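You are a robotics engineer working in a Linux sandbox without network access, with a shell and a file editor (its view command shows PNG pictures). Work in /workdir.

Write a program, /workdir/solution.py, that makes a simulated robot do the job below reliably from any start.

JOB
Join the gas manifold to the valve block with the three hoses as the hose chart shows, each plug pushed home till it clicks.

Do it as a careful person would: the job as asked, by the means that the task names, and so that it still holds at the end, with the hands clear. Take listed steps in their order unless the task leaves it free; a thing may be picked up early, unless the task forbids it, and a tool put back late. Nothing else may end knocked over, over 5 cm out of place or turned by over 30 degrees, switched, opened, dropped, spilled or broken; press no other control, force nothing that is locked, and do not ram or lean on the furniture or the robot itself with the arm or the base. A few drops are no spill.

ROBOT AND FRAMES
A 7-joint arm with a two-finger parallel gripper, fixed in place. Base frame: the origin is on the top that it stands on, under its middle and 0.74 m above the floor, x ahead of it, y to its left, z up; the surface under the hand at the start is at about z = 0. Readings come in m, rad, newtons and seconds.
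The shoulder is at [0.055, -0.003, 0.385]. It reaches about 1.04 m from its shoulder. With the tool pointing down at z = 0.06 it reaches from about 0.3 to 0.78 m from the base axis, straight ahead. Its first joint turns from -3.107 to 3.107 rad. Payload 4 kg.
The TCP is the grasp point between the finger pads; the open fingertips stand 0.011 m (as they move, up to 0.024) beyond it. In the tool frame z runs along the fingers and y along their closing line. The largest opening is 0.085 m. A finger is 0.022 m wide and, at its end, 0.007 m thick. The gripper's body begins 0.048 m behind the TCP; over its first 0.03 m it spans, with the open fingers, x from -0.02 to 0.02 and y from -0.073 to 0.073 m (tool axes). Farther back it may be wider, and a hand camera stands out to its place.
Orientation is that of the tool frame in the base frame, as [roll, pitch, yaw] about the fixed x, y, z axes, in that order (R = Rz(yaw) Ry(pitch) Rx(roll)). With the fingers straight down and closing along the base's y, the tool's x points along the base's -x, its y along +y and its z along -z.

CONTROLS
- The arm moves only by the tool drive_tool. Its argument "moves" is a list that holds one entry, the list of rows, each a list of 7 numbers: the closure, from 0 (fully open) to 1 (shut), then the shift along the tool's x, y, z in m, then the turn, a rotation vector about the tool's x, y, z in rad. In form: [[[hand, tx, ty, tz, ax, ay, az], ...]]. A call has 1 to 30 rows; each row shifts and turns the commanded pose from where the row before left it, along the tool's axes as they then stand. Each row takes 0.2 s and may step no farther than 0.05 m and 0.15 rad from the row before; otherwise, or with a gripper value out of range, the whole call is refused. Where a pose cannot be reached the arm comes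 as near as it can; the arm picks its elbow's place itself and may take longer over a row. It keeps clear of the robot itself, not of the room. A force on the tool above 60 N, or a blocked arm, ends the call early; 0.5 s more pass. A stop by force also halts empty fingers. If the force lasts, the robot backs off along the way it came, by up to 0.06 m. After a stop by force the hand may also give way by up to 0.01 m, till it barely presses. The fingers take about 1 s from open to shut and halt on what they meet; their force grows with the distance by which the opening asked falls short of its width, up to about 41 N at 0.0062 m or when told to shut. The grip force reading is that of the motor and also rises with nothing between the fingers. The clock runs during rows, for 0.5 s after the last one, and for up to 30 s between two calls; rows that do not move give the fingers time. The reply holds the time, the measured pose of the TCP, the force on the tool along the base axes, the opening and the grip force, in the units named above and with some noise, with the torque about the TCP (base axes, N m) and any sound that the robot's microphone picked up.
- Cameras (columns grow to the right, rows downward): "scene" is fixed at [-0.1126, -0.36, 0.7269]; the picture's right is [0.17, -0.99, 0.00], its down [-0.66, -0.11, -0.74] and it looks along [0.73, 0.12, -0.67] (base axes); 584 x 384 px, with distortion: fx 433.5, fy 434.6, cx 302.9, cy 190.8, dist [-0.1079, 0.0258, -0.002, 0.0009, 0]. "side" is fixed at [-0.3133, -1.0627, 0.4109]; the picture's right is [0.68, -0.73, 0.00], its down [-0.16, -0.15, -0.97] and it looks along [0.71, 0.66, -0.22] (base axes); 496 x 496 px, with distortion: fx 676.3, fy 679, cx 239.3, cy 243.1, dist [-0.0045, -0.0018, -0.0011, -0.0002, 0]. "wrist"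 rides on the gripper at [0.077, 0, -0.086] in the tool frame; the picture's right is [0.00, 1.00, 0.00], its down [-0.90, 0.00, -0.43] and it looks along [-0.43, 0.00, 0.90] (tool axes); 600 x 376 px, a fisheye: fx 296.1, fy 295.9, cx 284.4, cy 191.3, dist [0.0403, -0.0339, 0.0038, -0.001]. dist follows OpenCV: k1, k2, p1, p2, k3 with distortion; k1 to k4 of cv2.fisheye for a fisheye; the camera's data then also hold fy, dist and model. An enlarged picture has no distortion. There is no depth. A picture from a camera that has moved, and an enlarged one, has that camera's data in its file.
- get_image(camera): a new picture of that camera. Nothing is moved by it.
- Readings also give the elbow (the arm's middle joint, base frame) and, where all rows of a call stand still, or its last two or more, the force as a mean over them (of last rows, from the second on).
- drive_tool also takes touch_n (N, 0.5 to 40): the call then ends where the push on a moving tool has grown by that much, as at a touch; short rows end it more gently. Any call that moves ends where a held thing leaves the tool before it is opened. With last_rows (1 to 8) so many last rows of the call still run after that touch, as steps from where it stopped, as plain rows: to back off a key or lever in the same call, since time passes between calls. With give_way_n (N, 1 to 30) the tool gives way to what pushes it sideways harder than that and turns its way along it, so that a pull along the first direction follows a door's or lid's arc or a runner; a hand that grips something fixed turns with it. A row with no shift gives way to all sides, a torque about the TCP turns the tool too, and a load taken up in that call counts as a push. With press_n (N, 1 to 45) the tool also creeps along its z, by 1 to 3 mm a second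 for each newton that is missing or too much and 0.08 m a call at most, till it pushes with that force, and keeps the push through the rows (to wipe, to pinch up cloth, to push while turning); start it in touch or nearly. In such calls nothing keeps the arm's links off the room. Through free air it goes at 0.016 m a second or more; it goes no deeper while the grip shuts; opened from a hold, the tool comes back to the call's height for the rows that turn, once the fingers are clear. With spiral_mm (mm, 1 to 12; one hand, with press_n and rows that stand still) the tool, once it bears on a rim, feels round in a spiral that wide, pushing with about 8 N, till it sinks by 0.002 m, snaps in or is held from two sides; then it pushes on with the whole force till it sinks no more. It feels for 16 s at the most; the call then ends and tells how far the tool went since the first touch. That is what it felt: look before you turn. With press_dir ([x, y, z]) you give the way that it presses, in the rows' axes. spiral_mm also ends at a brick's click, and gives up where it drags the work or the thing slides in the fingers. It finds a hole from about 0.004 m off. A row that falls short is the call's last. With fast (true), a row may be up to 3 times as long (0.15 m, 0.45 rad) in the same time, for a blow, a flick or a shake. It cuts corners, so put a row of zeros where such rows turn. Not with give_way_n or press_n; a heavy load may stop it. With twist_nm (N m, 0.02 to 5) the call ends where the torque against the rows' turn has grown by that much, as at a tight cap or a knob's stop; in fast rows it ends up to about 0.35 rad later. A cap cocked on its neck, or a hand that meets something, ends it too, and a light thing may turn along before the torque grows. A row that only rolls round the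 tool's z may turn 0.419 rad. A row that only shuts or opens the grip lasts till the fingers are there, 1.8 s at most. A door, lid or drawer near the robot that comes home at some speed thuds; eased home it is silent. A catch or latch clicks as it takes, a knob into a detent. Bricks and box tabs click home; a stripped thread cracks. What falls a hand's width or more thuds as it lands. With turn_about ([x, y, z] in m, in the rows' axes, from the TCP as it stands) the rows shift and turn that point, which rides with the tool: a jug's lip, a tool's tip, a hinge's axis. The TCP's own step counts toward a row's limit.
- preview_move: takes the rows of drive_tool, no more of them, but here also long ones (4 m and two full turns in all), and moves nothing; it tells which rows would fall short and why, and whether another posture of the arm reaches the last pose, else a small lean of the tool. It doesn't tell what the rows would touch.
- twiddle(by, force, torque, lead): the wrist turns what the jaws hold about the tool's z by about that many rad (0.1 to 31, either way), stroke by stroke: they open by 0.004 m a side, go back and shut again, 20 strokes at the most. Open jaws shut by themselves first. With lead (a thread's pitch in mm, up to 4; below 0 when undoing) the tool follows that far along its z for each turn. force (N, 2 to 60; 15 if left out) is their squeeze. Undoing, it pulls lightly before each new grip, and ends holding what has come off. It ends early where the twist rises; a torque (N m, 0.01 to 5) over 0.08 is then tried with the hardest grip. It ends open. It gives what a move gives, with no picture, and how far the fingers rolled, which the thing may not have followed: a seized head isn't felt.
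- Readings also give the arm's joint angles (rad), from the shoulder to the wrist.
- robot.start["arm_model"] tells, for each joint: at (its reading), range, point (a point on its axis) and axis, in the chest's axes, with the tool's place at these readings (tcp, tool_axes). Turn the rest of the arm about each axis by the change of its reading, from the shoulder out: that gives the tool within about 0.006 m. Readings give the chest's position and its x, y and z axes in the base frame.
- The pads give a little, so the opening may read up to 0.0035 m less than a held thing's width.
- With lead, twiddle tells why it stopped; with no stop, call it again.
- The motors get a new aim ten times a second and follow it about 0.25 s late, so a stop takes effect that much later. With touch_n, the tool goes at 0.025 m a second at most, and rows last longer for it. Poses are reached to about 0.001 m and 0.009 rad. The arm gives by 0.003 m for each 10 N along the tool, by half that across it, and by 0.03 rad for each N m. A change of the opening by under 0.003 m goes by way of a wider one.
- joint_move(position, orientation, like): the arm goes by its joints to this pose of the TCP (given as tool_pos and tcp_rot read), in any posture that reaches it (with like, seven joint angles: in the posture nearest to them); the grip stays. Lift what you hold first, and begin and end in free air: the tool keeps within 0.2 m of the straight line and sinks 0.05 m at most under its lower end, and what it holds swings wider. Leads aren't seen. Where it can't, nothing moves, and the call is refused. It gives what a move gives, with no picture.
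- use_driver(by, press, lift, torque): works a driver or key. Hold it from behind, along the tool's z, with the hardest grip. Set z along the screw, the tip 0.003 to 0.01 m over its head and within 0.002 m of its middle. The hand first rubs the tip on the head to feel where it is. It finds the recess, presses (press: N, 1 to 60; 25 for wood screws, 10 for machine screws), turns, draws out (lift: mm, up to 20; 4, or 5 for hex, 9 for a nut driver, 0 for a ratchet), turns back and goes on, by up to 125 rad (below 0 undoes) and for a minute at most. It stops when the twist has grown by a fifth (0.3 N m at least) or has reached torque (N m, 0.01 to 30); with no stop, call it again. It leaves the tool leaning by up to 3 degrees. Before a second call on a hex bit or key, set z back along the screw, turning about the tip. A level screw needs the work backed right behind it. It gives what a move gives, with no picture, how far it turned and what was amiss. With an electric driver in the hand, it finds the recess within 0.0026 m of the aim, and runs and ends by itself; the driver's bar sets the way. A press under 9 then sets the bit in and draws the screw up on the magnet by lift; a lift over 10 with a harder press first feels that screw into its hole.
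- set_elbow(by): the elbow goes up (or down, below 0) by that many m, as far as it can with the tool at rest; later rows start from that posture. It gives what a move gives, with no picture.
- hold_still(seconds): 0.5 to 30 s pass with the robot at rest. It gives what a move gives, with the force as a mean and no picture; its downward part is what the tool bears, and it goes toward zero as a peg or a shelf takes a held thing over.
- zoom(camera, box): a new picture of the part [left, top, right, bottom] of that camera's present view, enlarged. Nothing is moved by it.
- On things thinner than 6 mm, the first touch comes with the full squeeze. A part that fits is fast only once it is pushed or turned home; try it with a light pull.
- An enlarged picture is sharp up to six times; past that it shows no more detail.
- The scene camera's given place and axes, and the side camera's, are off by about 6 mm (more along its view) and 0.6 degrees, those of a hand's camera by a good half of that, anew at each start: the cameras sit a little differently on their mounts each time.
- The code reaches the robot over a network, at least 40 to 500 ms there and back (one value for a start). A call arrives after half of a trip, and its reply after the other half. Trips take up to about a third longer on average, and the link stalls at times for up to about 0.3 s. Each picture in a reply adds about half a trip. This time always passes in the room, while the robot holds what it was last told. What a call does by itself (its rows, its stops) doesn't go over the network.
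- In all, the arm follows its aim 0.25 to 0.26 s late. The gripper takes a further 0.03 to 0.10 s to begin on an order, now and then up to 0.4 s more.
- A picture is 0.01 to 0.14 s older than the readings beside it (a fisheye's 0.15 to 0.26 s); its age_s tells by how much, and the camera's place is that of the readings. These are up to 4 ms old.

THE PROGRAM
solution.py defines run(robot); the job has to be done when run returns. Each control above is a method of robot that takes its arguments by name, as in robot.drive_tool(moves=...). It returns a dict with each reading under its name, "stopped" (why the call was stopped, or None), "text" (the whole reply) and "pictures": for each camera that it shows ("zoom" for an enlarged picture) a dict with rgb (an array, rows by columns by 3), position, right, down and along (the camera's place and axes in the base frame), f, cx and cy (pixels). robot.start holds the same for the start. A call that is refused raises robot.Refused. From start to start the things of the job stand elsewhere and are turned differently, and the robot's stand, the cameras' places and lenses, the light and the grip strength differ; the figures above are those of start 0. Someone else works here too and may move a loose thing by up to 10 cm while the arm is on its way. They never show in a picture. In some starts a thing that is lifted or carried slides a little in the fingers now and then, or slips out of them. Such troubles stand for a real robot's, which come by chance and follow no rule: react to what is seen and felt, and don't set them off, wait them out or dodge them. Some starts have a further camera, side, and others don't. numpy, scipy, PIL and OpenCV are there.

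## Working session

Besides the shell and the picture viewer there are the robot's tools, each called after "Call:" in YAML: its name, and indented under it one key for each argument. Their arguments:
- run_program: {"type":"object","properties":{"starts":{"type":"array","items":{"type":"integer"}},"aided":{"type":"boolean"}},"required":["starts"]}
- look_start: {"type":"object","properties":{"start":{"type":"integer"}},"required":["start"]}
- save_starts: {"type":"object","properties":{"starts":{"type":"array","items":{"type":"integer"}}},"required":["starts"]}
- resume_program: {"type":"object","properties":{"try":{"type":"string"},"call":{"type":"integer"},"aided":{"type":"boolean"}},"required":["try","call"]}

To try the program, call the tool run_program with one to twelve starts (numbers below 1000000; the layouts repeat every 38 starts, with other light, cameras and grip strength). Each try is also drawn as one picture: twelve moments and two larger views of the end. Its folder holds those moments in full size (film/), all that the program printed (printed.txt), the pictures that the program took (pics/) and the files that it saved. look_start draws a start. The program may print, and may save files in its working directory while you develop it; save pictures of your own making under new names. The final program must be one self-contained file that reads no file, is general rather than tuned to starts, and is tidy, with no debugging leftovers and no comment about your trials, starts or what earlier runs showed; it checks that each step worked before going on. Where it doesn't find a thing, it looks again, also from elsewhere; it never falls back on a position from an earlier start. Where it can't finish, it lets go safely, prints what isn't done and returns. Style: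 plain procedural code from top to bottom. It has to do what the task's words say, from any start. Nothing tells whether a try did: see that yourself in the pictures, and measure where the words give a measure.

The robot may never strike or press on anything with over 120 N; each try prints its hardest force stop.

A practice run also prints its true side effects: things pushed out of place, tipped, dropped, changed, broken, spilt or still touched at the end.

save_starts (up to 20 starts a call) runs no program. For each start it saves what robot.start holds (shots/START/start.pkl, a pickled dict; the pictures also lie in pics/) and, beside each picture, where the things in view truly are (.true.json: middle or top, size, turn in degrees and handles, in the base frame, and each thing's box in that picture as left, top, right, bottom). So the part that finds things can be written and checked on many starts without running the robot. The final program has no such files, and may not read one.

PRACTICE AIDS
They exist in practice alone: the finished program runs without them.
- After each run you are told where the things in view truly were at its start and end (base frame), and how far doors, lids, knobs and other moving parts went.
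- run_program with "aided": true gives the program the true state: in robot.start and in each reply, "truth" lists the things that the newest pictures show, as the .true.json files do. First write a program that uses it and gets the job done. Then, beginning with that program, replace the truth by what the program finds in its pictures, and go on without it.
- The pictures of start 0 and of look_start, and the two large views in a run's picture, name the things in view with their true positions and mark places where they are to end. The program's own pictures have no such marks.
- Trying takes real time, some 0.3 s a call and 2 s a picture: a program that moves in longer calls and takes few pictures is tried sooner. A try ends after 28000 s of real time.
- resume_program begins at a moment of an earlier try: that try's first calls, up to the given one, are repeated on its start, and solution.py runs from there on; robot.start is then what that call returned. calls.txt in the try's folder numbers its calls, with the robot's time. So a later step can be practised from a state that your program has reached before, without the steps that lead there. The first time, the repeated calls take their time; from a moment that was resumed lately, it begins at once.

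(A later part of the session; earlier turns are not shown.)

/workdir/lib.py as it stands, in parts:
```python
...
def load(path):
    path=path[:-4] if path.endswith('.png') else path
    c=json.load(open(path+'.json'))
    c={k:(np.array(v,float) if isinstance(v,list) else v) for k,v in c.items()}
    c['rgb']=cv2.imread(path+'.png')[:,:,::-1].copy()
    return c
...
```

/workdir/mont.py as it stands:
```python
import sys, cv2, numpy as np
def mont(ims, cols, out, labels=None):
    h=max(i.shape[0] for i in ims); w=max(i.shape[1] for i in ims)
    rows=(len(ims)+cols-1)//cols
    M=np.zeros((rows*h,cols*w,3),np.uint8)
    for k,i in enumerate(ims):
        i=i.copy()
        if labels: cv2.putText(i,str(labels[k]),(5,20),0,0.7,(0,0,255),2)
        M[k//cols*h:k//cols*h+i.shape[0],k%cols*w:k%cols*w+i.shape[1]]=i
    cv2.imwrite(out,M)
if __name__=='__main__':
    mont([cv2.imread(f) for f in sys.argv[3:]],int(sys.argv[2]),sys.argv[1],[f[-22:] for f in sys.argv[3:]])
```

View /workdir/v/a.png

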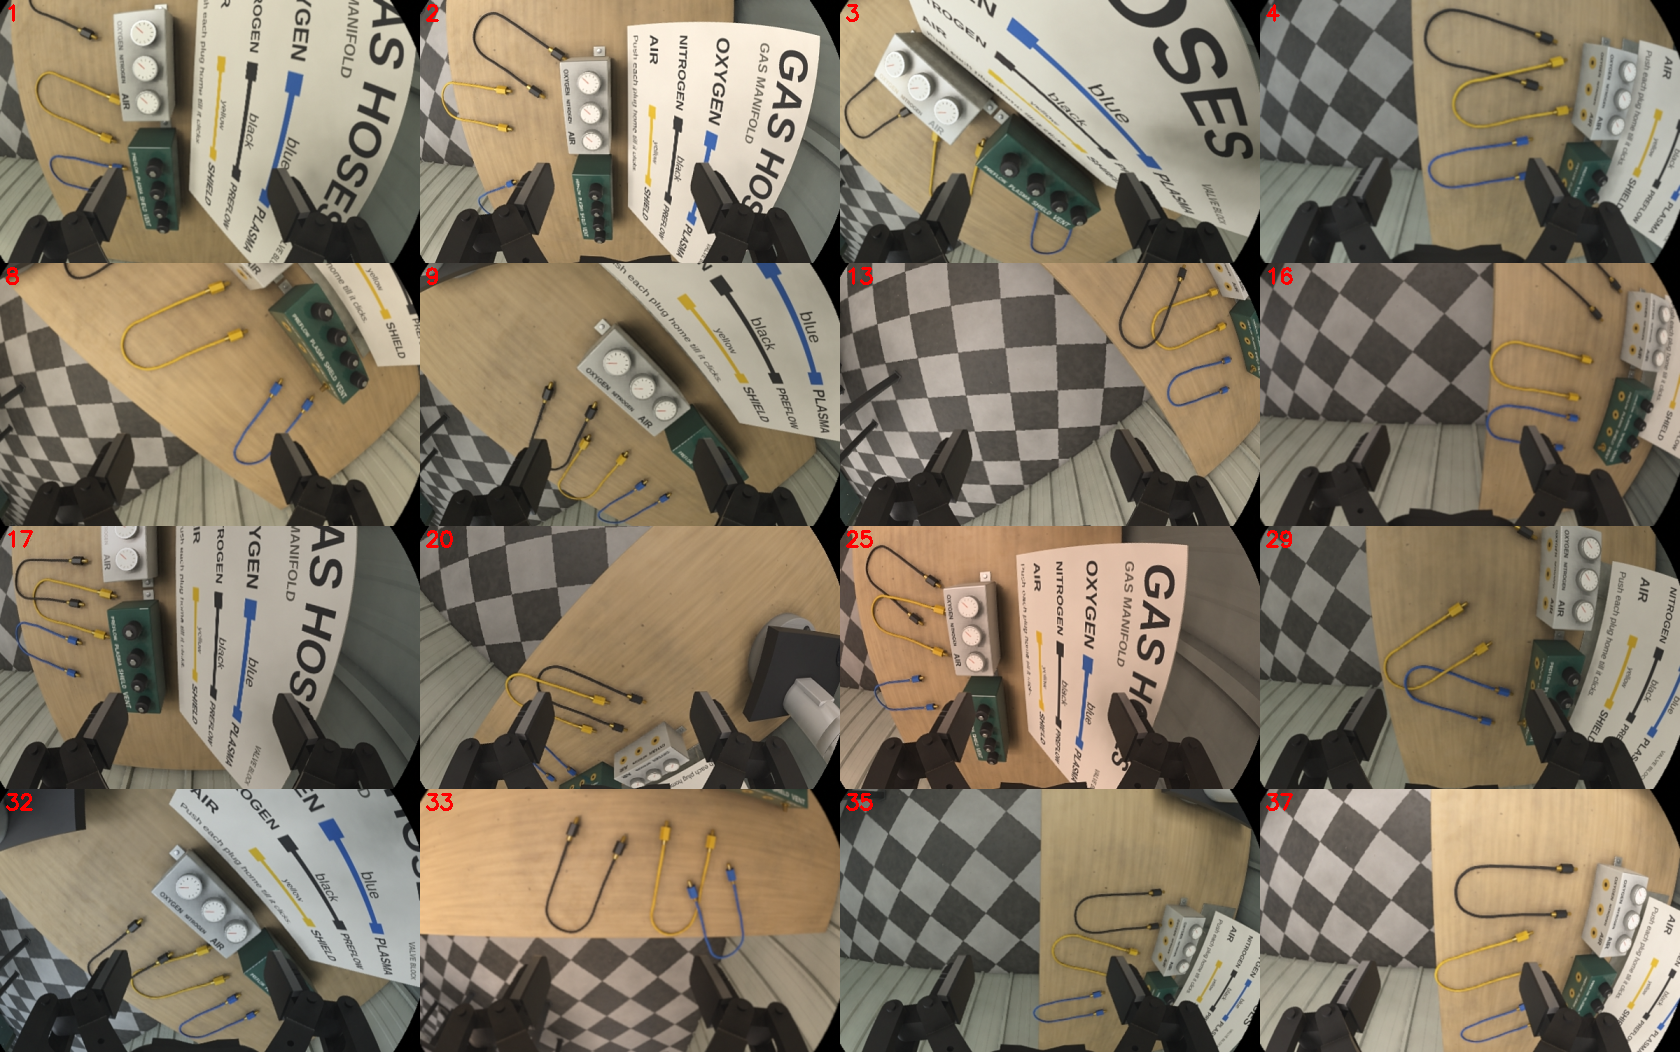

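```bash
cd /workdir; mkdir -p src; cat > src/a_base.py <<'E'
"""Join the gas manifold to the valve block with the three hoses, as the hose chart shows.

Lengths are in m and angles in rad. A heading is a direction on the bench top; a plug's is the
way its nose points. A plug's pose is [x, y, z, heading, pitch, roll] of its hexagonal body.
"""
import itertools

import cv2
import numpy as np
from scipy.optimize import least_squares
from scipy.spatial.transform import Rotation

# The hose chart, and the ports of each block from left to right.
CHART = {"yellow": ("AIR", "SHIELD"), "black": ("NITROGEN", "PREFLOW"), "blue": ("OXYGEN", "PLASMA")}
PORTS = {"manifold": ("OXYGEN", "NITROGEN", "AIR"), "valve block": ("PREFLOW", "PLASMA", "SHIELD")}

# The blocks.
PORT_PITCH = 0.055
PORT_HEIGHT = 0.045
RING_RADIUS = 0.012
BLOCK_HEIGHT = 0.09
KNOB_HEIGHT = 0.12

# The plugs and hoses.
BODY_HALF = 0.013
BODY_RADIUS = 0.0104
NOSE_RADIUS = 0.004
NOSE_END = 0.027
FERRULE_END = -0.023
HOSE_RADIUS = 0.003
RESTING_HEIGHT = 0.009

# The robot.
OPENING = 0.085
FINGERTIP = 0.0235
WRIST_TO_TCP = 0.309
REACH = (0.26, 0.72)
TWIST_LIMIT = 2.85
CAMERA = np.array([0.077, 0.0, -0.086])
CAMERA_DIP = np.radians(64.5)
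TRAVEL_HEIGHT = 0.15
UP = np.array([0.0, 0.0, 1.0])


# ---------------------------------------------------------------- geometry

def wrap(angle):
    return (angle + np.pi) % (2 * np.pi) - np.pi


def ahead(heading):
    return np.array([np.cos(heading), np.sin(heading), 0.0])


def left_of(heading):
    return ahead(heading + np.pi / 2)


def turn(vector):
    return Rotation.from_rotvec(vector).as_matrix()


def tool_frame(heading, lean=0.0, roll=0.0):
    """Fingers down, camera behind; lean swings the fingertips forward and roll swings them left."""
    return Rotation.from_euler("yxz", [-lean, roll, heading]).as_matrix() @ np.diag([-1.0, 1.0, -1.0])


def heading_of(frame):
    return np.arctan2(-frame[0, 1], frame[1, 1])


def grid(*ranges):
    return np.array(list(itertools.product(*ranges)), float)


# ---------------------------------------------------------------- moving the arm

def take(arm, reply):
    """Keep the newest readings, and what was heard."""
    arm["now"] = reply
    arm["place"] = np.array(reply["tool_pos"], float)
    arm["frame"] = Rotation.from_euler("xyz", reply["tcp_rot"]).as_matrix()
    arm["heard"] += " " + str(reply.get("heard", ""))
    return reply


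def drive(arm, steps, **options):
    """Run steps of six numbers with the present grip, till they end or one is stopped."""
    rows = [[arm["grip"]] + [float(value) for value in step] for step in steps]
    for first in range(0, len(rows), 30):
        reply = take(arm, arm["robot"].drive_tool(moves=[rows[first:first + 30]], **options))
        if reply["stopped"]:
            return False
    return True


def bearing(arm, place):
    return np.arctan2(place[1] - arm["shoulder"][1], place[0] - arm["shoulder"][0])


def twist(arm, place, heading):
    """How far the last joint has to turn for this heading."""
    return wrap(heading + np.pi - bearing(arm, place))


def within_twist(arm, place, heading):
    needed = twist(arm, place, heading)
    return heading + np.clip(needed, -TWIST_LIMIT, TWIST_LIMIT) - needed


def stretch(arm, place, frame):
    """The distance from the shoulder to the wrist."""
    return np.linalg.norm(place - WRIST_TO_TCP * frame[:, 2] - arm["shoulder"])


def within_reach(arm, place, frame):
    """The nearest place at the same height that the arm reaches."""
    outward = ahead(bearing(arm, place))
    for _ in range(40):
        distance = stretch(arm, place, frame)
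        place = place + outward * (np.clip(distance, *REACH) - distance)
    return place


def steps_between(arm, start, goal, pace):
    """Steps along a straight line, turning the way round that the last joint allows."""
    (place, frame), (goal_place, goal_frame) = start, goal
    swing = (twist(arm, goal_place, heading_of(goal_frame)) - twist(arm, place, heading_of(frame))
             + wrap(bearing(arm, goal_place) - bearing(arm, place)))
    tilt = Rotation.from_matrix(frame.T @ turn(-swing * UP) @ goal_frame).as_rotvec()
    count = 1 + int(max(np.linalg.norm(goal_place - place) / pace, (abs(swing) + np.linalg.norm(tilt)) / 0.14))
    frames = [turn(share * swing * UP) @ frame @ turn(share * tilt) for share in np.linspace(0, 1, count + 1)]
    return [np.r_[this.T @ (goal_place - place) / count, Rotation.from_matrix(this.T @ following).as_rotvec()]
            for this, following in zip(frames, frames[1:])]


def move(arm, *poses, pace=0.04, **options):
    """Go through these poses (place, frame) and come to rest; False if something stopped it."""
    steps, start = [], (arm["place"], arm["frame"])
    for pose in poses:
        steps += steps_between(arm, start, pose, pace) + [np.zeros(6)]
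        start = pose
    return drive(arm, steps, **options)


def trim(arm, place, frame, tolerance=0.0008):
    """Take up what a move has left over."""
    for _ in range(3):
        if np.linalg.norm(place - arm["place"]) < tolerance or not move(arm, (place, frame), pace=0.01):
            break
    return np.linalg.norm(place - arm["place"])


def travel(arm, place, frame):
    """Go to a pose by way of a height that clears the blocks."""
    height = max(TRAVEL_HEIGHT, min(place[2], arm["place"][2]))
    poses = [(place, frame)]
    if place[2] < height - 0.005:
        poses.insert(0, (within_reach(arm, np.r_[place[:2], height], frame), frame))
    if arm["place"][2] < height - 0.005:
        poses.insert(0, (within_reach(arm, np.r_[arm["place"][:2], height], arm["frame"]), arm["frame"]))
    return move(arm, *poses)


def set_opening(arm, width):
    """The opening that the next rows ask for."""
    arm["grip"] = float(np.clip(1 - width / OPENING, 0, 1))


def work_fingers(arm, width):
    set_opening(arm, width)
    drive(arm, [np.zeros(6)])
    return arm["now"]["finger_gap"]


# ---------------------------------------------------------------- cameras

def as_view(picture):
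    u, _, vt = np.linalg.svd(np.column_stack([picture["right"], picture["down"], picture["along"]]))
    return {"rgb": np.asarray(picture["rgb"], np.float32), "eye": np.array(picture["position"], float), "axes": u @ vt,
            "focal": np.array([picture["f"], picture.get("fy", picture["f"])], float),
            "centre": np.array([picture["cx"], picture["cy"]], float),
            "model": picture.get("model"), "dist": np.array(picture.get("dist", []), float)}


def remounted(view, mount):
    """The view with the camera shifted and turned on its mount."""
    return dict(view, eye=view["eye"] + view["axes"] @ mount[:3], axes=view["axes"] @ turn(mount[3:]))


def project(view, points):
    """Pixels of points; the hand camera is a fisheye, and its enlarged pictures have no distortion."""
    seen = (np.asarray(points) - view["eye"]) @ view["axes"]
    if view["model"] != "fisheye":
        return seen[..., :2] / np.maximum(seen[..., 2:], 1e-3) * view["focal"] + view["centre"]
    across = np.hypot(seen[..., :1], seen[..., 1:2]) + 1e-12
    angle = np.minimum(np.arctan2(across, seen[..., 2:]), 1.4)
    bent = angle * np.polyval(np.r_[view["dist"][::-1], 1.0], angle ** 2)
    return seen[..., :2] / across * bent * view["focal"] + view["centre"]


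def at_height(view, pixel, height):
    """The point at this height that a pixel shows."""
    flat = ((np.asarray(pixel, float) - view["centre"]) / view["focal"]).reshape(1, 1, 2)
    if view["model"] == "fisheye":
        flat = cv2.fisheye.undistortPoints(flat, np.eye(3), view["dist"])
    elif view["dist"].size:
        flat = cv2.undistortPoints(flat, np.eye(3), view["dist"])
    ray = view["axes"] @ np.r_[flat.ravel(), 1.0]
    return view["eye"] + ray * (height - view["eye"][2]) / min(ray[2], -1e-3)


def sample(image, pixels):
    """The image between its pixels, and zero outside of it."""
    flat = np.asarray(pixels, np.float32).reshape(-1, 2)
    padded = np.resize(flat, (len(flat) // 1024 + 1, 1024, 2))
    values = cv2.remap(image, padded, None, cv2.INTER_LINEAR)
    return values.reshape((-1,) + image.shape[2:])[:len(flat)].reshape(np.shape(pixels)[:-1] + image.shape[2:])


def ramp(values, low, high):
    return np.clip((values - low) / (high - low), 0, 1).astype(np.float32)


def colour_maps(rgb):
    """How much each pixel looks like each colour, from 0 to 1, with the wood as the reference."""
    red, green, blue = np.log(cv2.GaussianBlur(rgb, (0, 0), 0.7) + 8).transpose(2, 0, 1)
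    light, cold, verdant = (red + green) / 2, blue - (red + green) / 2, green - red
    wood = (cold > -0.6) & (cold < -0.17) & (verdant > -0.3) & (verdant < 0) & (light > 4.3)
    usual = [np.median(part[wood]) for part in (light, cold, verdant)] if wood.mean() > 0.04 else [5.0, -0.34, -0.13]
    light, cold, verdant = light - usual[0], cold - usual[1], verdant - usual[2]
    gold = ramp(cold, -0.2, -0.5)
    return {"brass": gold, "yellow": gold,
            "blue": ramp(cold, 0.5, 0.8),
            "green": ramp(verdant, 0.25, 0.45) * ramp(green - blue, 0.02, 0.1),
            "black": ramp(light, -0.4, -0.7) * ramp(cold, 0.0, 0.16) * ramp(cold, 0.75, 0.55) * ramp(verdant, 0.4, 0.28)}


def look(arm, target=None, size=None):
    """The hand camera's whole view, or an enlarged one of about this size around a target."""
    if target is None:
        picture = arm["robot"].get_image(camera="wrist")["pictures"]["wrist"]
    else:
        lens = dict(arm["lens"], eye=arm["place"] + arm["frame"] @ CAMERA, axes=arm["frame"] @ arm["lens"]["axes"])
        lens = remounted(lens, arm["mount"])
        extent = np.array(lens["rgb"].shape[1::-1])
        half = min(lens["focal"][0] * np.arctan2(size / 2, np.linalg.norm(target - lens["eye"])), extent.min() / 2)
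        middle = np.clip(project(lens, target), half, extent - half)
        box = [int(round(edge)) for edge in np.r_[middle - half, middle + half]]
        picture = arm["robot"].zoom(camera="wrist", box=box)["pictures"]["zoom"]
    view = remounted(as_view(picture), arm["mount"])
    return dict(view, maps=colour_maps(view["rgb"]))


def viewpoint(arm, target, heading, dip, distance, lean=None):
    """The tool's pose for looking along a heading and down by dip at a target, as nearly as it can."""
    frame = tool_frame(within_twist(arm, target, heading), CAMERA_DIP - dip if lean is None else lean)
    eye = target - distance * (np.cos(dip) * ahead(heading) - np.sin(dip) * UP)
    return within_reach(arm, eye - frame @ CAMERA, frame), frame


E
cat > src/b_blocks.py <<'E'
# ---------------------------------------------------------------- finding the ports

def green_places(arm, pictures):
    """Where the pictures show something green of the valve block's size, the likeliest first."""
    found = []
    for picture in pictures.values():
        view = as_view(picture)
        mask = cv2.morphologyEx(np.uint8(colour_maps(view["rgb"])["green"] > 0.5), cv2.MORPH_OPEN, np.ones((3, 3)))
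        mask = cv2.morphologyEx(mask, cv2.MORPH_CLOSE, np.ones((7, 7)))
        _, _, stats, middles = cv2.connectedComponentsWithStats(mask)
        for pixels, middle in zip(stats[1:, cv2.CC_STAT_AREA], middles[1:]):
            place = at_height(view, middle, 0.7 * BLOCK_HEIGHT)
            area = pixels * np.sum((place - view["eye"]) ** 2) / view["focal"].prod()
            if 0.002 < area < 0.05 and 0.3 < np.linalg.norm(place[:2]) < 0.95:
                found.append((area, place))
    return [place for _, place in sorted(found, key=lambda entry: -entry[0])]


def rings_in(view):
    """The brass rings with a dark hole: (place at the ports' height, whether on green)."""
    rings = []
    outlines, _ = cv2.findContours(np.uint8(view["maps"]["brass"] > 0.5), cv2.RETR_EXTERNAL, cv2.CHAIN_APPROX_NONE)
    for outline in outlines:
        if len(outline) < 16:
            continue
        middle, (short, long), _ = cv2.fitEllipse(outline)
        place = at_height(view, middle, PORT_HEIGHT)
        width = long * np.linalg.norm(place - view["eye"]) / view["focal"][0]
        oval = cv2.contourArea(outline) > 0.85 * np.pi / 4 * short * long
        if oval and 1.4 < width / RING_RADIUS < 3.2 and sample(view["maps"]["brass"], [middle])[0] < 0.5:
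            around = middle + 1.4 * (outline[:, 0] - middle)
            rings.append((place, sample(view["maps"]["green"], around).mean() > 0.3))
    return rings


def blocks_in(view):
    """Each block with three rings in a row in this view, as [x, y, z of its middle port, heading into it]."""
    blocks, rings = {}, rings_in(view)
    for name in PORTS:
        places = [place for place, on_green in rings if on_green == (name == "valve block")]
        for left, middle, right in itertools.permutations(places, 3):
            heading = np.arctan2(right[0] - left[0], left[1] - right[1])
            if (abs(np.linalg.norm(right - left) - 2 * PORT_PITCH) < 0.012
                    and np.linalg.norm((left + right) / 2 - middle) < 0.005
                    and (middle - view["eye"]) @ ahead(heading) > 0):
                blocks[name] = np.r_[middle, heading]
    return blocks


def search_for_blocks(arm, pictures):
    """Look at whatever is green from several sides; if that shows no ports, look all over the bench."""
    blocks = {}
    for side in (None, 0.0, 0.8, -0.8):
        if side is not None:
            place = arm["shoulder"] * [1, 1, 0] + 0.5 * ahead(side) + 0.42 * UP
            go_upright(arm, place, tool_frame(side + np.pi / 2))
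            pictures = {camera: arm["robot"].get_image(camera=camera)["pictures"][camera] for camera in pictures}
        for place in green_places(arm, pictures)[:2]:
            outward = bearing(arm, place)
            for swing, back in ((0.0, 0.13), (0.45, 0.2), (-0.45, 0.06)):
                target = place - back * ahead(outward)
                go_upright(arm, *viewpoint(arm, target, outward + np.pi / 2 + swing, 0.9, 0.5, lean=0.1))
                blocks.update(blocks_in(look(arm, target, 0.56)))
                if len(blocks) == len(PORTS):
                    return blocks
    return None


def go_upright(arm, place, frame):
    """Go by the joints, high over the chart, into the posture with the elbow on top."""
    if arm["place"][2] < 0.41:
        move(arm, (np.r_[arm["place"][:2], 0.42], arm["frame"]))
    above = np.r_[place[:2], max(place[2], 0.4)]
    posture = [bearing(arm, place), 0.4, 0.0, 1.4, 0.0, 1.3, twist(arm, place, heading_of(frame))]
    try:
        take(arm, arm["robot"].joint_move(position=above.tolist(), like=[float(angle) for angle in posture],
                                          orientation=Rotation.from_matrix(frame).as_euler("xyz").tolist()))
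    except arm["robot"].Refused:
        move(arm, (above, frame))
    move(arm, (place, frame))


def ports_of(block):
    return block[:3] + np.outer([1, 0, -1], PORT_PITCH * left_of(block[3]))


def ring_pixel(view, place, heading):
    """The pixel of a ring's middle, from its outer edge as seen square on; None unless it is whole."""
    angles, radii = np.linspace(0, 2 * np.pi, 48, endpoint=False), np.linspace(0.008, 0.016, 41)
    spokes = np.outer(np.cos(angles), left_of(heading)) + np.outer(np.sin(angles), UP)
    colours = cv2.GaussianBlur(view["rgb"], (0, 0), 1.0)
    for _ in range(3):
        profiles = sample(colours, project(view, place + spokes[:, None] * radii[:, None]))
        inside, outside = np.median(profiles[:, :5], axis=1), np.median(profiles[:, -5:], axis=1)
        contrast = (inside - outside)[:, None]
        share = np.sum((profiles - outside[:, None]) * contrast, axis=2) / (np.sum(contrast ** 2, axis=2) + 1e-6)
        edge = radii[0] + np.trapezoid(np.clip(share, 0, 1), radii, axis=1)
        terms = np.c_[np.cos(angles), np.sin(angles), np.ones(len(angles))]
        circle = np.linalg.lstsq(terms, edge, rcond=None)[0]
        place = place + circle[0] * left_of(heading) + circle[1] * UP
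    whole = np.std(edge - terms @ circle) < 0.0004 and abs(circle[2] - RING_RADIUS) < 0.001
    return project(view, place) if whole else None


def measure_blocks(arm, blocks):
    """Measure both blocks from near by, and with them how the hand camera sits on its mount."""
    sightings = []
    for name, angles in (("valve block", ((0.2, 0.95), (-0.6, 0.6), (-0.2, 0.8), (0.0, 0.6))),
                         ("manifold", ((-0.5, 0.95), (0.6, 0.6), (0.2, 0.8), (0.0, 0.6)))):
        good_views = 0
        for swing, dip in angles:
            block = blocks[name]
            travel(arm, *viewpoint(arm, block[:3], block[3] + swing, dip, 0.17 + 0.055 / np.sin(dip) ** 2))
            drive(arm, [np.zeros(6)])
            view = look(arm, block[:3], 0.17)
            seen = blocks_in(view).get(name)
            pixels = [] if seen is None else [ring_pixel(view, port, seen[3]) for port in ports_of(seen)]
            if pixels and all(pixel is not None for pixel in pixels):
                sightings.append((name, view, np.array(pixels)))
                good_views += 1
            if good_views == 2:
                break
        else:
            return None

    def misses(guess):
        placed = dict(zip(PORTS, guess[6:].reshape(2, 4)))
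        pixels = [project(remounted(view, guess[:6]), ports_of(placed[name])) - seen for name, view, seen in sightings]
        heights = guess[[8, 12]] - PORT_HEIGHT
        return np.r_[np.ravel(pixels) / 0.4, guess[:3] / 0.004, guess[3:6] / 0.006, heights / 0.0003]

    fit = least_squares(misses, np.r_[np.zeros(6), blocks["manifold"], blocks["valve block"]], x_scale=0.001)
    print("cal", (fit.x[:3] * 1000).round(1), np.degrees(fit.x[3:6]).round(2), fit.x[6:].round(4).tolist(), np.sqrt(np.mean(fit.fun ** 2)).round(2))  #DBG
    if np.sqrt(np.mean(fit.fun ** 2)) > 5:
        return None
    arm["mount"] = fit.x[:6]
    return dict(zip(PORTS, fit.x[6:].reshape(2, 4)))


def wake(robot):
    """The arm's state, which every step reads and keeps up to date."""
    start = robot.start
    arm = {"robot": robot, "grip": 0.0, "heard": "", "mount": np.zeros(6),
           "shoulder": np.array(start["chest position"]) + np.array(start["arm_model"]["point"][1])}
    take(arm, start)
    lens = as_view(start["pictures"]["wrist"])
    arm["lens"] = dict(lens, axes=arm["frame"].T @ lens["axes"])
    return arm


E
cat > t1.py <<'E'
import pickle,json,numpy as np
exec(open('src/a_base.py').read()+open('src/b_blocks.py').read())
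np.set_printoptions(precision=3,suppress=True,linewidth=170)
class R: pass
for s in range(38):
    r=R(); r.start=pickle.load(open(f'shots/{s}/start.pkl','rb')); arm=wake(r)
    P=r.start['pictures']
    print(s,arm['shoulder'],*[[np.round(p[:2],2).tolist() for p in green_places(arm,{k:P[k]})] for k in P])
E
python3 t1.py
```

```text
0 [ 0.055 -0.003  0.385] [[0.63, -0.02]] [] [[0.61, -0.08]]
1 [ 0.057 -0.004  0.385] [[0.66, -0.08]] [[0.67, -0.09]] []
2 [ 0.059 -0.005  0.385] [[0.72, 0.11]] [[0.72, 0.12]] [[0.7, 0.11]]
3 [ 0.064 -0.004  0.385] [[0.51, 0.36]] [[0.51, 0.38]] [[0.52, 0.4]]
4 [ 0.057 -0.005  0.385] [[0.7, -0.04]] [[0.67, -0.04]] [[0.72, -0.01]]
5 [ 0.057 -0.004  0.385] [] [] [[0.7, 0.09]]
6 [ 0.056 -0.003  0.385] [[0.51, -0.46]] [[0.47, -0.44]] [[0.5, -0.48]]
7 [ 0.061 -0.005  0.385] [[0.49, 0.51]] [] [[0.5, 0.51]]
8 [ 0.064 -0.003  0.385] [[0.32, 0.7]] [[0.29, 0.66]] [[0.28, 0.63]]
9 [ 0.064 -0.004  0.385] [] [[0.46, 0.48]] [[0.49, 0.5]]
10 [ 0.064 -0.004  0.385] [[0.76, 0.16]] [] [[0.79, 0.19]]
11 [ 0.058 -0.005  0.385] [[0.66, 0.14]] [[0.69, 0.15]] [[0.67, 0.16]]
12 [0.055 0.001 0.385] [[0.35, -0.42]] [[0.39, -0.44]] [[0.44, -0.48]]
13 [ 0.057 -0.004  0.385] [] [[0.34, 0.62]] []
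14 [ 0.058 -0.005  0.385] [[0.67, 0.27]] [[0.68, 0.24]] [[0.7, 0.26]]
15 [ 0.055 -0.003  0.385] [[0.66, -0.11]] [] [[0.72, -0.05]]
16 [ 0.06  -0.005  0.385] [] [[0.69, 0.25]] []
17 [ 0.058 -0.005  0.385] [[0.63, -0.02]] [[0.62, -0.04]] [[0.61, -0.04]]
18 [ 0.064 -0.003  0.385] [[0.71, 0.27]] [[0.66, 0.26]] [[0.64, 0.23]]
19 [ 0.055 -0.002  0.385] [[0.68, -0.08]] [] [[0.7, -0.08]]
20 [0.055 0.002 0.385] [[0.45, -0.5]] [] [[0.42, -0.5]]
21 [ 0.06  -0.006  0.385] [[0.64, 0.02]] [[0.6, 0.01]] []
22 [ 0.058 -0.005  0.385] [[0.61, -0.06]] [[0.61, -0.03]] [[0.62, -0.05]]
23 [ 0.061 -0.005  0.385] [[0.68, 0.06]] [[0.69, 0.12]] [[0.76, 0.11]]
24 [ 0.058 -0.005  0.385] [[0.74, 0.21]] [[0.66, 0.21]] [[0.72, 0.22]]
25 [ 0.058 -0.005  0.385] [[0.69, -0.03]] [] [[0.68, -0.06]]
26 [ 0.062 -0.005  0.385] [] [[0.63, 0.01]] [[0.57, -0.02]]
27 [ 0.057 -0.005  0.385] [[0.64, -0.01]] [[0.81, -0.03]] [[0.71, -0.03]]
28 [ 0.062 -0.005  0.385] [[0.36, 0.65]] [[0.36, 0.66]] []
29 [ 0.057 -0.005  0.385] [] [[0.68, 0.22]] [[0.75, 0.22]]
30 [ 0.058 -0.005  0.385] [[0.64, 0.02]] [[0.64, 0.02]] [[0.68, 0.03]]
31 [ 0.06  -0.005  0.385] [[0.31, 0.66]] [[0.31, 0.65]] []
32 [ 0.065 -0.002  0.385] [[0.38, 0.56]] [] []
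33 [ 0.064 -0.004  0.385] [[0.14, 0.52]] [] [[0.11, 0.58]]
34 [ 0.061 -0.005  0.385] [[0.81, 0.16]] [[0.72, 0.18]] [[0.8, 0.17]]
35 [ 0.056 -0.003  0.385] [[0.7, 0.01]] [[0.65, 0.01]] [[0.71, 0.02]]
36 [ 0.056 -0.003  0.385] [] [] [[0.71, 0.01]]
37 [ 0.056 -0.004  0.385] [[0.67, -0.03]] [[0.64, -0.04]] [[0.65, -0.05]]
```

```bash
cd /workdir; cat > t2.py <<'E'
import pickle,json,numpy as np
exec(open('src/a_base.py').read()+open('src/b_blocks.py').read())
from mont import mont
ims=[]
for s in (5,9,13,16,26,29,36,0,24):
    st=pickle.load(open(f'shots/{s}/start.pkl','rb')); rgb=st['pictures']['scene']['rgb'].astype(np.float32)
    red, green, blue = np.log(cv2.GaussianBlur(rgb, (0, 0), 0.7) + 8).transpose(2, 0, 1)
    light, cold, verdant = (red + green) / 2, blue - (red + green) / 2, green - red
    wood = (cold > -0.6) & (cold < -0.17) & (verdant > -0.3) & (verdant < 0) & (light > 4.3)
    us=[np.median(p[wood]) for p in (light,cold,verdant)]
    v=verdant-us[2]; gb=(green-blue)-np.median((green-blue)[wood])
    m=v>0.4
    print(s,np.round(us,2),np.percentile(v[m],[25,50,75]).round(2),np.percentile(gb[m],[10,50,90]).round(2),np.percentile((green-blue)[m],[10,50,90]).round(2))
    ims.append(np.uint8(np.dstack([ramp(gb,-0.35,0.0),ramp(v,0.2,0.6),ramp(v,0.3,0.42)*ramp(gb,-0.27,-0.2)])*255))
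mont([cv2.resize(i,None,fx=.6,fy=.6) for i in ims],3,'v/a.png')
E
python3 t2.py
```

```text
5 [ 5.1  -0.28 -0.1 ] [0.42 0.46 0.51] [-0.72 -0.17 -0.15] [-0.49  0.05  0.07]
9 [ 4.98 -0.27 -0.12] [0.43 0.47 0.5 ] [-0.77 -0.19 -0.17] [-0.55  0.02  0.04]
13 [ 4.82 -0.3  -0.11] [0.42 0.45 0.48] [-0.76 -0.2  -0.18] [-0.51  0.05  0.06]
16 [ 4.81 -0.25 -0.1 ] [0.44 0.47 0.5 ] [-0.72 -0.18 -0.17] [-0.52  0.02  0.03]
26 [ 4.99 -0.29 -0.13] [0.42 0.46 0.52] [-0.71 -0.17 -0.15] [-0.49  0.05  0.07]
29 [ 4.83 -0.28 -0.06] [0.43 0.48 0.52] [-0.77 -0.23 -0.17] [-0.52  0.02  0.08]
36 [ 4.93 -0.34 -0.13] [0.43 0.46 0.48] [-0.76 -0.21 -0.18] [-0.48  0.07  0.1 ]
0 [ 5.07 -0.37 -0.19] [0.42 0.44 0.5 ] [-0.68 -0.13 -0.11] [-0.4   0.15  0.16]
24 [ 4.84 -0.35 -0.13] [0.42 0.43 0.47] [-0.73 -0.17 -0.16] [-0.44  0.11  0.13]
```

View /workdir/v/a.png

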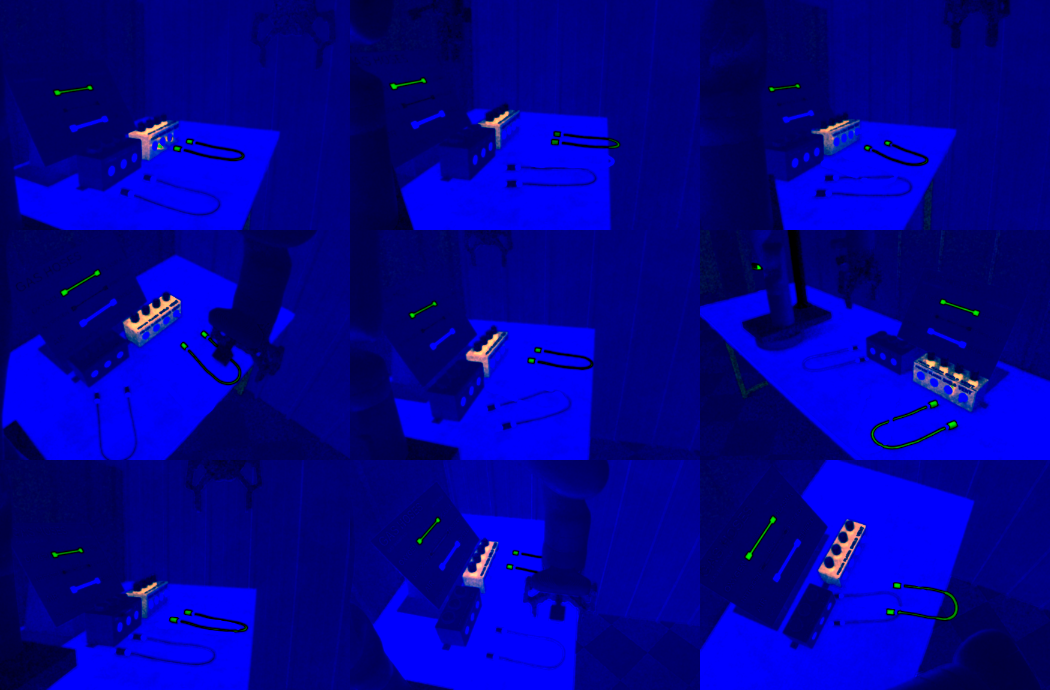

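```bash
cd /workdir; python3 - <<'E'
import re
a=open('src/a_base.py').read()
a=a.replace('ramp(verdant, 0.25, 0.45) * ramp(green - blue, 0.02, 0.1)','ramp(verdant, 0.22, 0.36) * ramp(verdant / 2 - cold, -0.3, -0.22)')
open('src/a_base.py','w').write(a)
b=open('src/b_blocks.py').read()
b=b.replace('''            around = middle + 1.4 * (outline[:, 0] - middle)
            rings.append((place, sample(view["maps"]["green"], around).mean() > 0.3))
''','''            ring, around = (np.median(sample(view["rgb"], middle + scale * (outline[:, 0] - middle))[:, 0])
                            for scale in (0.75, 1.4))
            rings.append((place, around < 0.6 * ring))
''').replace('whether on green)','whether on the dark green block)')
open('src/b_blocks.py','w').write(b)
E
python3 t1.py | awk '{print $1,$6,$7,$8,$9,$10,$11,$12,$13,$14}' | tr '\n' ';'
cat src/a_base.py src/b_blocks.py > solution.py; cat >> solution.py <<'E'
import pickle
def run(robot):
    arm=wake(robot)
    blocks=search_for_blocks(arm,robot.start['pictures'])
    print('coarse',{k:v.round(4).tolist() for k,v in blocks.items()},arm['now']['time_s'],arm['now']['joint angles'])
    blocks=measure_blocks(arm,blocks)
    h=blocks['manifold'][3]; mid=(blocks['manifold'][:3]+blocks['valve block'][:3])/2; mid[2]=0
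    travel(arm,mid-0.13*ahead(h)+0.30*UP,tool_frame(h))
    drive(arm,[np.zeros(6)])
    views=[look(arm)]
    T=[t for t in robot.get_image(camera='wrist')['truth'] if 'plug' in t['name']]
    print(arm['now']['joint angles'],len(T))
    for t in T[::2]:
        hh=np.radians(t['yaw']+90); hh=h+wrap(2*(hh-h))/2
        c=np.array(t['centre'])
        travel(arm,*viewpoint(arm,c,hh,np.pi/2,0.23,lean=0.0)); drive(arm,[np.zeros(6)])
        views.append(look(arm,c,0.14))
    for v in views: v.pop('maps'); v['rgb']=np.uint8(v['rgb'])
    pickle.dump((blocks,arm['mount'],T,views),open('data.pkl','wb'))
E
```

```text
0 [[0.62, -0.03]] [] [[0.6, -0.09]]    ;1 [[0.68, -0.08]] [[0.66, -0.09]] [[0.7, -0.07]]   ;2 [[0.71, 0.1]] [[0.7, 0.11]] [[0.69, 0.07]]   ;3 [[0.52, 0.35]] [[0.52, 0.39]] [[0.52, 0.4]]   ;4 [[0.71, -0.04]] [[0.66, -0.05]] [[0.73, -0.02]]   ;5 [[0.69, 0.08]] [[0.7, 0.11]] [[0.72, 0.08]]   ;6 [[0.5, -0.48]] [[0.47, -0.44]] [[0.5, -0.48]]   ;7 [[0.49, 0.5]] [[0.47, 0.43]] [[0.52, 0.48]]   ;8 [[0.31, 0.69]] [[0.29, 0.67]] [[0.3, 0.61]]   ;9 [[0.5, 0.53]] [[0.46, 0.47]] [[0.5, 0.44]]   ;10 [[0.73, 0.13]] [[0.73, 0.17]] [[0.75, 0.14]]   ;11 [[0.65, 0.12]] [[0.68, 0.14]] [[0.67, 0.14]]   ;12 -0.44]] [[0.38, -0.44]] [[0.44, -0.48]]    ;13 [[0.34, 0.64]] [[0.35, 0.61]] [[0.38, 0.68]]   ;14 [[0.67, 0.25]] [[0.68, 0.23]] [[0.7, 0.26]]   ;15 [[0.66, -0.11]] [] [[0.71, -0.07]]    ;16 [[0.66, 0.25]] [[0.68, 0.23]] [[0.7, 0.26]]   ;17 [[0.63, -0.03]] [[0.63, -0.04]] [[0.6, -0.06]]   ;18 [[0.71, 0.24]] [[0.66, 0.26]] [[0.64, 0.21]]   ;19 [[0.68, -0.09]] [] [[0.7, -0.08]]    ;20 -0.5]] [[0.36, -0.46]] [[0.38, -0.51]]    ;21 [[0.63, 0.01]] [[0.6, 0.01]] [[0.59, -0.01]]   ;22 [[0.62, -0.06]] [[0.61, -0.03]] [[0.61, -0.09]]   ;23 [[0.67, 0.04]] [[0.69, 0.12]] [[0.76, 0.11]]   ;24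 [[0.74, 0.21]] [[0.66, 0.18]] [[0.7, 0.18]]   ;25 [[0.71, -0.04]] [] [[0.67, -0.1]]    ;26 [[0.6, 0.0]] [[0.63, 0.01]] [[0.58, -0.05]]   ;27 [[0.63, -0.02]] [[0.8, -0.04]] [[0.69, -0.06]]   ;28 [[0.36, 0.63]] [[0.37, 0.66]] [[0.38, 0.68]]   ;29 [[0.76, 0.17]] [[0.67, 0.22]] [[0.75, 0.22]]   ;30 [[0.65, 0.01]] [[0.63, 0.02]] [[0.67, 0.01]]   ;31 [[0.31, 0.61]] [[0.31, 0.64]] [[0.3, 0.64]]   ;32 [[0.42, 0.58]] [[0.37, 0.53]] [[0.43, 0.56]]   ;33 [[0.15, 0.52]] [] [[0.14, 0.57]]    ;34 [[0.79, 0.14]] [[0.7, 0.17]] [[0.8, 0.17]]   ;35 [[0.7, 0.0]] [[0.64, -0.0]] [[0.7, -0.02]]   ;36 [[0.68, -0.03]] [[0.59, -0.01]] [[0.67, -0.06]]   ;37 [[0.67, -0.03]] [[0.64, -0.04]] [[0.65, -0.06]]   ;
```

Call:
run_program:
  starts: [4,13,24,33]
  aided: true

```text
start 4: the program crashed; ended at 154 s after 111 calls; force stops 0; side effects: none; picture: runs/008_start4/film.png
truly, at the start (base frame, m): blue hose middle [0.702, -0.32, 0.004]; blue plug middle [0.625, -0.198, 0.009], turned 12.0 degrees; blue plug middle [0.722, -0.177, 0.009], turned 12.0 degrees; black hose middle [0.418, -0.314, 0.004]; black plug middle [0.4, -0.171, 0.009], turned -13.0 degrees; black plug middle [0.498, -0.193, 0.009], turned -14.0 degrees; yellow hose middle [0.533, -0.26, 0.007]; yellow plug middle [0.446, -0.144, 0.01], turned 20.0 degrees; yellow plug middle [0.551, -0.114, 0.009], turned 12.0 degrees
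truly, at the end (base frame, m): blue hose middle [0.702, -0.32, 0.004]; blue plug middle [0.625, -0.198, 0.009], turned 12.0 degrees; blue plug middle [0.722, -0.177, 0.009], turned 12.0 degrees; black hose middle [0.418, -0.314, 0.004]; black plug middle [0.4, -0.171, 0.009], turned -13.0 degrees; black plug middle [0.498, -0.193, 0.009], turned -14.0 degrees; yellow hose middle [0.533, -0.26, 0.007]; yellow plug middle [0.446, -0.144, 0.01], turned 20.0 degrees; yellow plug middle [0.551, -0.114, 0.009], turned 12.0 degrees; hose chart middle [0.575, 0.128, 0.161], turned -1.0 degrees
Traceback (most recent call last):
  File "solution.py", line 417, in run
    print('coarse',{k:v.round(4).tolist() for k,v in blocks.items()},arm['now']['time_s'],arm['now']['joint angles'])
                                                     ^^^^^^^^^^^^
AttributeError: 'NoneType' object has no attribute 'items'

start 13: the program crashed; ended at 180 s after 111 calls; force stops 0; side effects: none; picture: runs/008_start13/film.png
truly, at the start (base frame, m): blue hose middle [0.557, 0.471, 0.004]; blue plug middle [0.469, 0.585, 0.009], turned 17.0 degrees; blue plug middle [0.564, 0.615, 0.009], turned 17.0 degrees; black hose middle [0.375, 0.277, 0.007]; black plug middle [0.228, 0.282, 0.009], turned 70.0 degrees; black plug middle [0.269, 0.366, 0.009], turned 72.0 degrees; yellow hose middle [0.394, 0.385, 0.004]; yellow plug middle [0.29, 0.481, 0.009], turned 27.0 degrees; yellow plug middle [0.376, 0.53, 0.009], turned 28.0 degrees
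truly, at the end (base frame, m): blue hose middle [0.557, 0.471, 0.004]; blue plug middle [0.469, 0.585, 0.009], turned 17.0 degrees; blue plug middle [0.564, 0.615, 0.009], turned 17.0 degrees; black hose middle [0.375, 0.277, 0.007]; black plug middle [0.228, 0.282, 0.009], turned 70.0 degrees; black plug middle [0.269, 0.366, 0.009], turned 72.0 degrees; yellow hose middle [0.394, 0.385, 0.004]; yellow plug middle [0.29, 0.481, 0.009], turned 27.0 degrees; yellow plug middle [0.376, 0.53, 0.009], turned 28.0 degrees
Traceback (most recent call last):
  File "solution.py", line 417, in run
    print('coarse',{k:v.round(4).tolist() for k,v in blocks.items()},arm['now']['time_s'],arm['now']['joint angles'])
                                                     ^^^^^^^^^^^^
AttributeError: 'NoneType' object has no attribute 'items'

start 24: the program crashed; ended at 128 s after 111 calls; force stops 0; side effects: none; picture: runs/008_start24/film.png
truly, at the start (base frame, m): blue hose middle [0.7, -0.147, 0.005]; blue plug middle [0.616, -0.023, 0.01], turned 19.0 degrees; blue plug middle [0.718, -0.009, 0.01], turned 17.0 degrees; black hose middle [0.614, 0.033, 0.006]; black plug middle [0.509, 0.131, 0.009], turned 27.0 degrees; black plug middle [0.597, 0.177, 0.009], turned 26.0 degrees; yellow hose middle [0.693, -0.033, 0.004]; yellow plug middle [0.61, 0.086, 0.009], turned 16.0 degrees; yellow plug middle [0.707, 0.11, 0.009], turned 15.0 degrees
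truly, at the end (base frame, m): blue hose middle [0.7, -0.147, 0.005]; blue plug middle [0.616, -0.023, 0.01], turned 19.0 degrees; blue plug middle [0.718, -0.009, 0.01], turned 17.0 degrees; black hose middle [0.614, 0.033, 0.006]; black plug middle [0.509, 0.131, 0.009], turned 27.0 degrees; black plug middle [0.597, 0.177, 0.009], turned 26.0 degrees; yellow hose middle [0.693, -0.033, 0.004]; yellow plug middle [0.61, 0.086, 0.009], turned 16.0 degrees; yellow plug middle [0.707, 0.11, 0.009], turned 15.0 degrees
Traceback (most recent call last):
  File "solution.py", line 417, in run
    print('coarse',{k:v.round(4).tolist() for k,v in blocks.items()},arm['now']['time_s'],arm['now']['joint angles'])
                                                     ^^^^^^^^^^^^
AttributeError: 'NoneType' object has no attribute 'items'

start 33: the program crashed; ended at 136 s after 111 calls; force stops 0; side effects: none; picture: runs/008_start33/film.png
truly, at the start (base frame, m): blue hose middle [0.506, 0.587, 0.003]; blue plug middle [0.407, 0.483, 0.009], turned 117.0 degrees; blue plug middle [0.363, 0.572, 0.009], turned 116.0 degrees; black hose middle [0.423, 0.224, 0.004]; black plug middle [0.279, 0.232, 0.009], turned 67.0 degrees; black plug middle [0.319, 0.324, 0.009], turned 67.0 degrees; yellow hose middle [0.426, 0.452, 0.004]; yellow plug middle [0.287, 0.414, 0.009], turned 85.0 degrees; yellow plug middle [0.296, 0.514, 0.009], turned 85.0 degrees
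truly, at the end (base frame, m): blue hose middle [0.506, 0.587, 0.003]; blue plug middle [0.407, 0.483, 0.009], turned 117.0 degrees; blue plug middle [0.363, 0.572, 0.009], turned 116.0 degrees; black hose middle [0.423, 0.224, 0.004]; black plug middle [0.279, 0.232, 0.009], turned 67.0 degrees; black plug middle [0.319, 0.324, 0.009], turned 67.0 degrees; yellow hose middle [0.426, 0.452, 0.004]; yellow plug middle [0.287, 0.414, 0.009], turned 85.0 degrees; yellow plug middle [0.296, 0.514, 0.009], turned 85.0 degrees; hose chart middle [-0.034, 0.444, 0.161], turned 86.0 degrees
Traceback (most recent call last):
  File "solution.py", line 417, in run
    print('coarse',{k:v.round(4).tolist() for k,v in blocks.items()},arm['now']['time_s'],arm['now']['joint angles'])
                                                     ^^^^^^^^^^^^
AttributeError: 'NoneType' object has no attribute 'items'
```

```bash
cd /workdir; ls runs/* -d; python3 mont.py v/a.png 4 $(for d in $(ls -d runs/* | tail -4); do ls $d/pics/*zoom.png | head -4; done); python3 -c "
import cv2; a=cv2.imread('v/a.png'); cv2.imwrite('v/a.png',cv2.resize(a,None,fx=0.55,fy=0.55,interpolation=cv2.INTER_AREA))"
```

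```text
runs/003_start0
runs/004_start0
runs/005_start0
runs/006_start0
runs/007_start0
runs/008_start13
runs/008_start24
runs/008_start33
runs/008_start4
```

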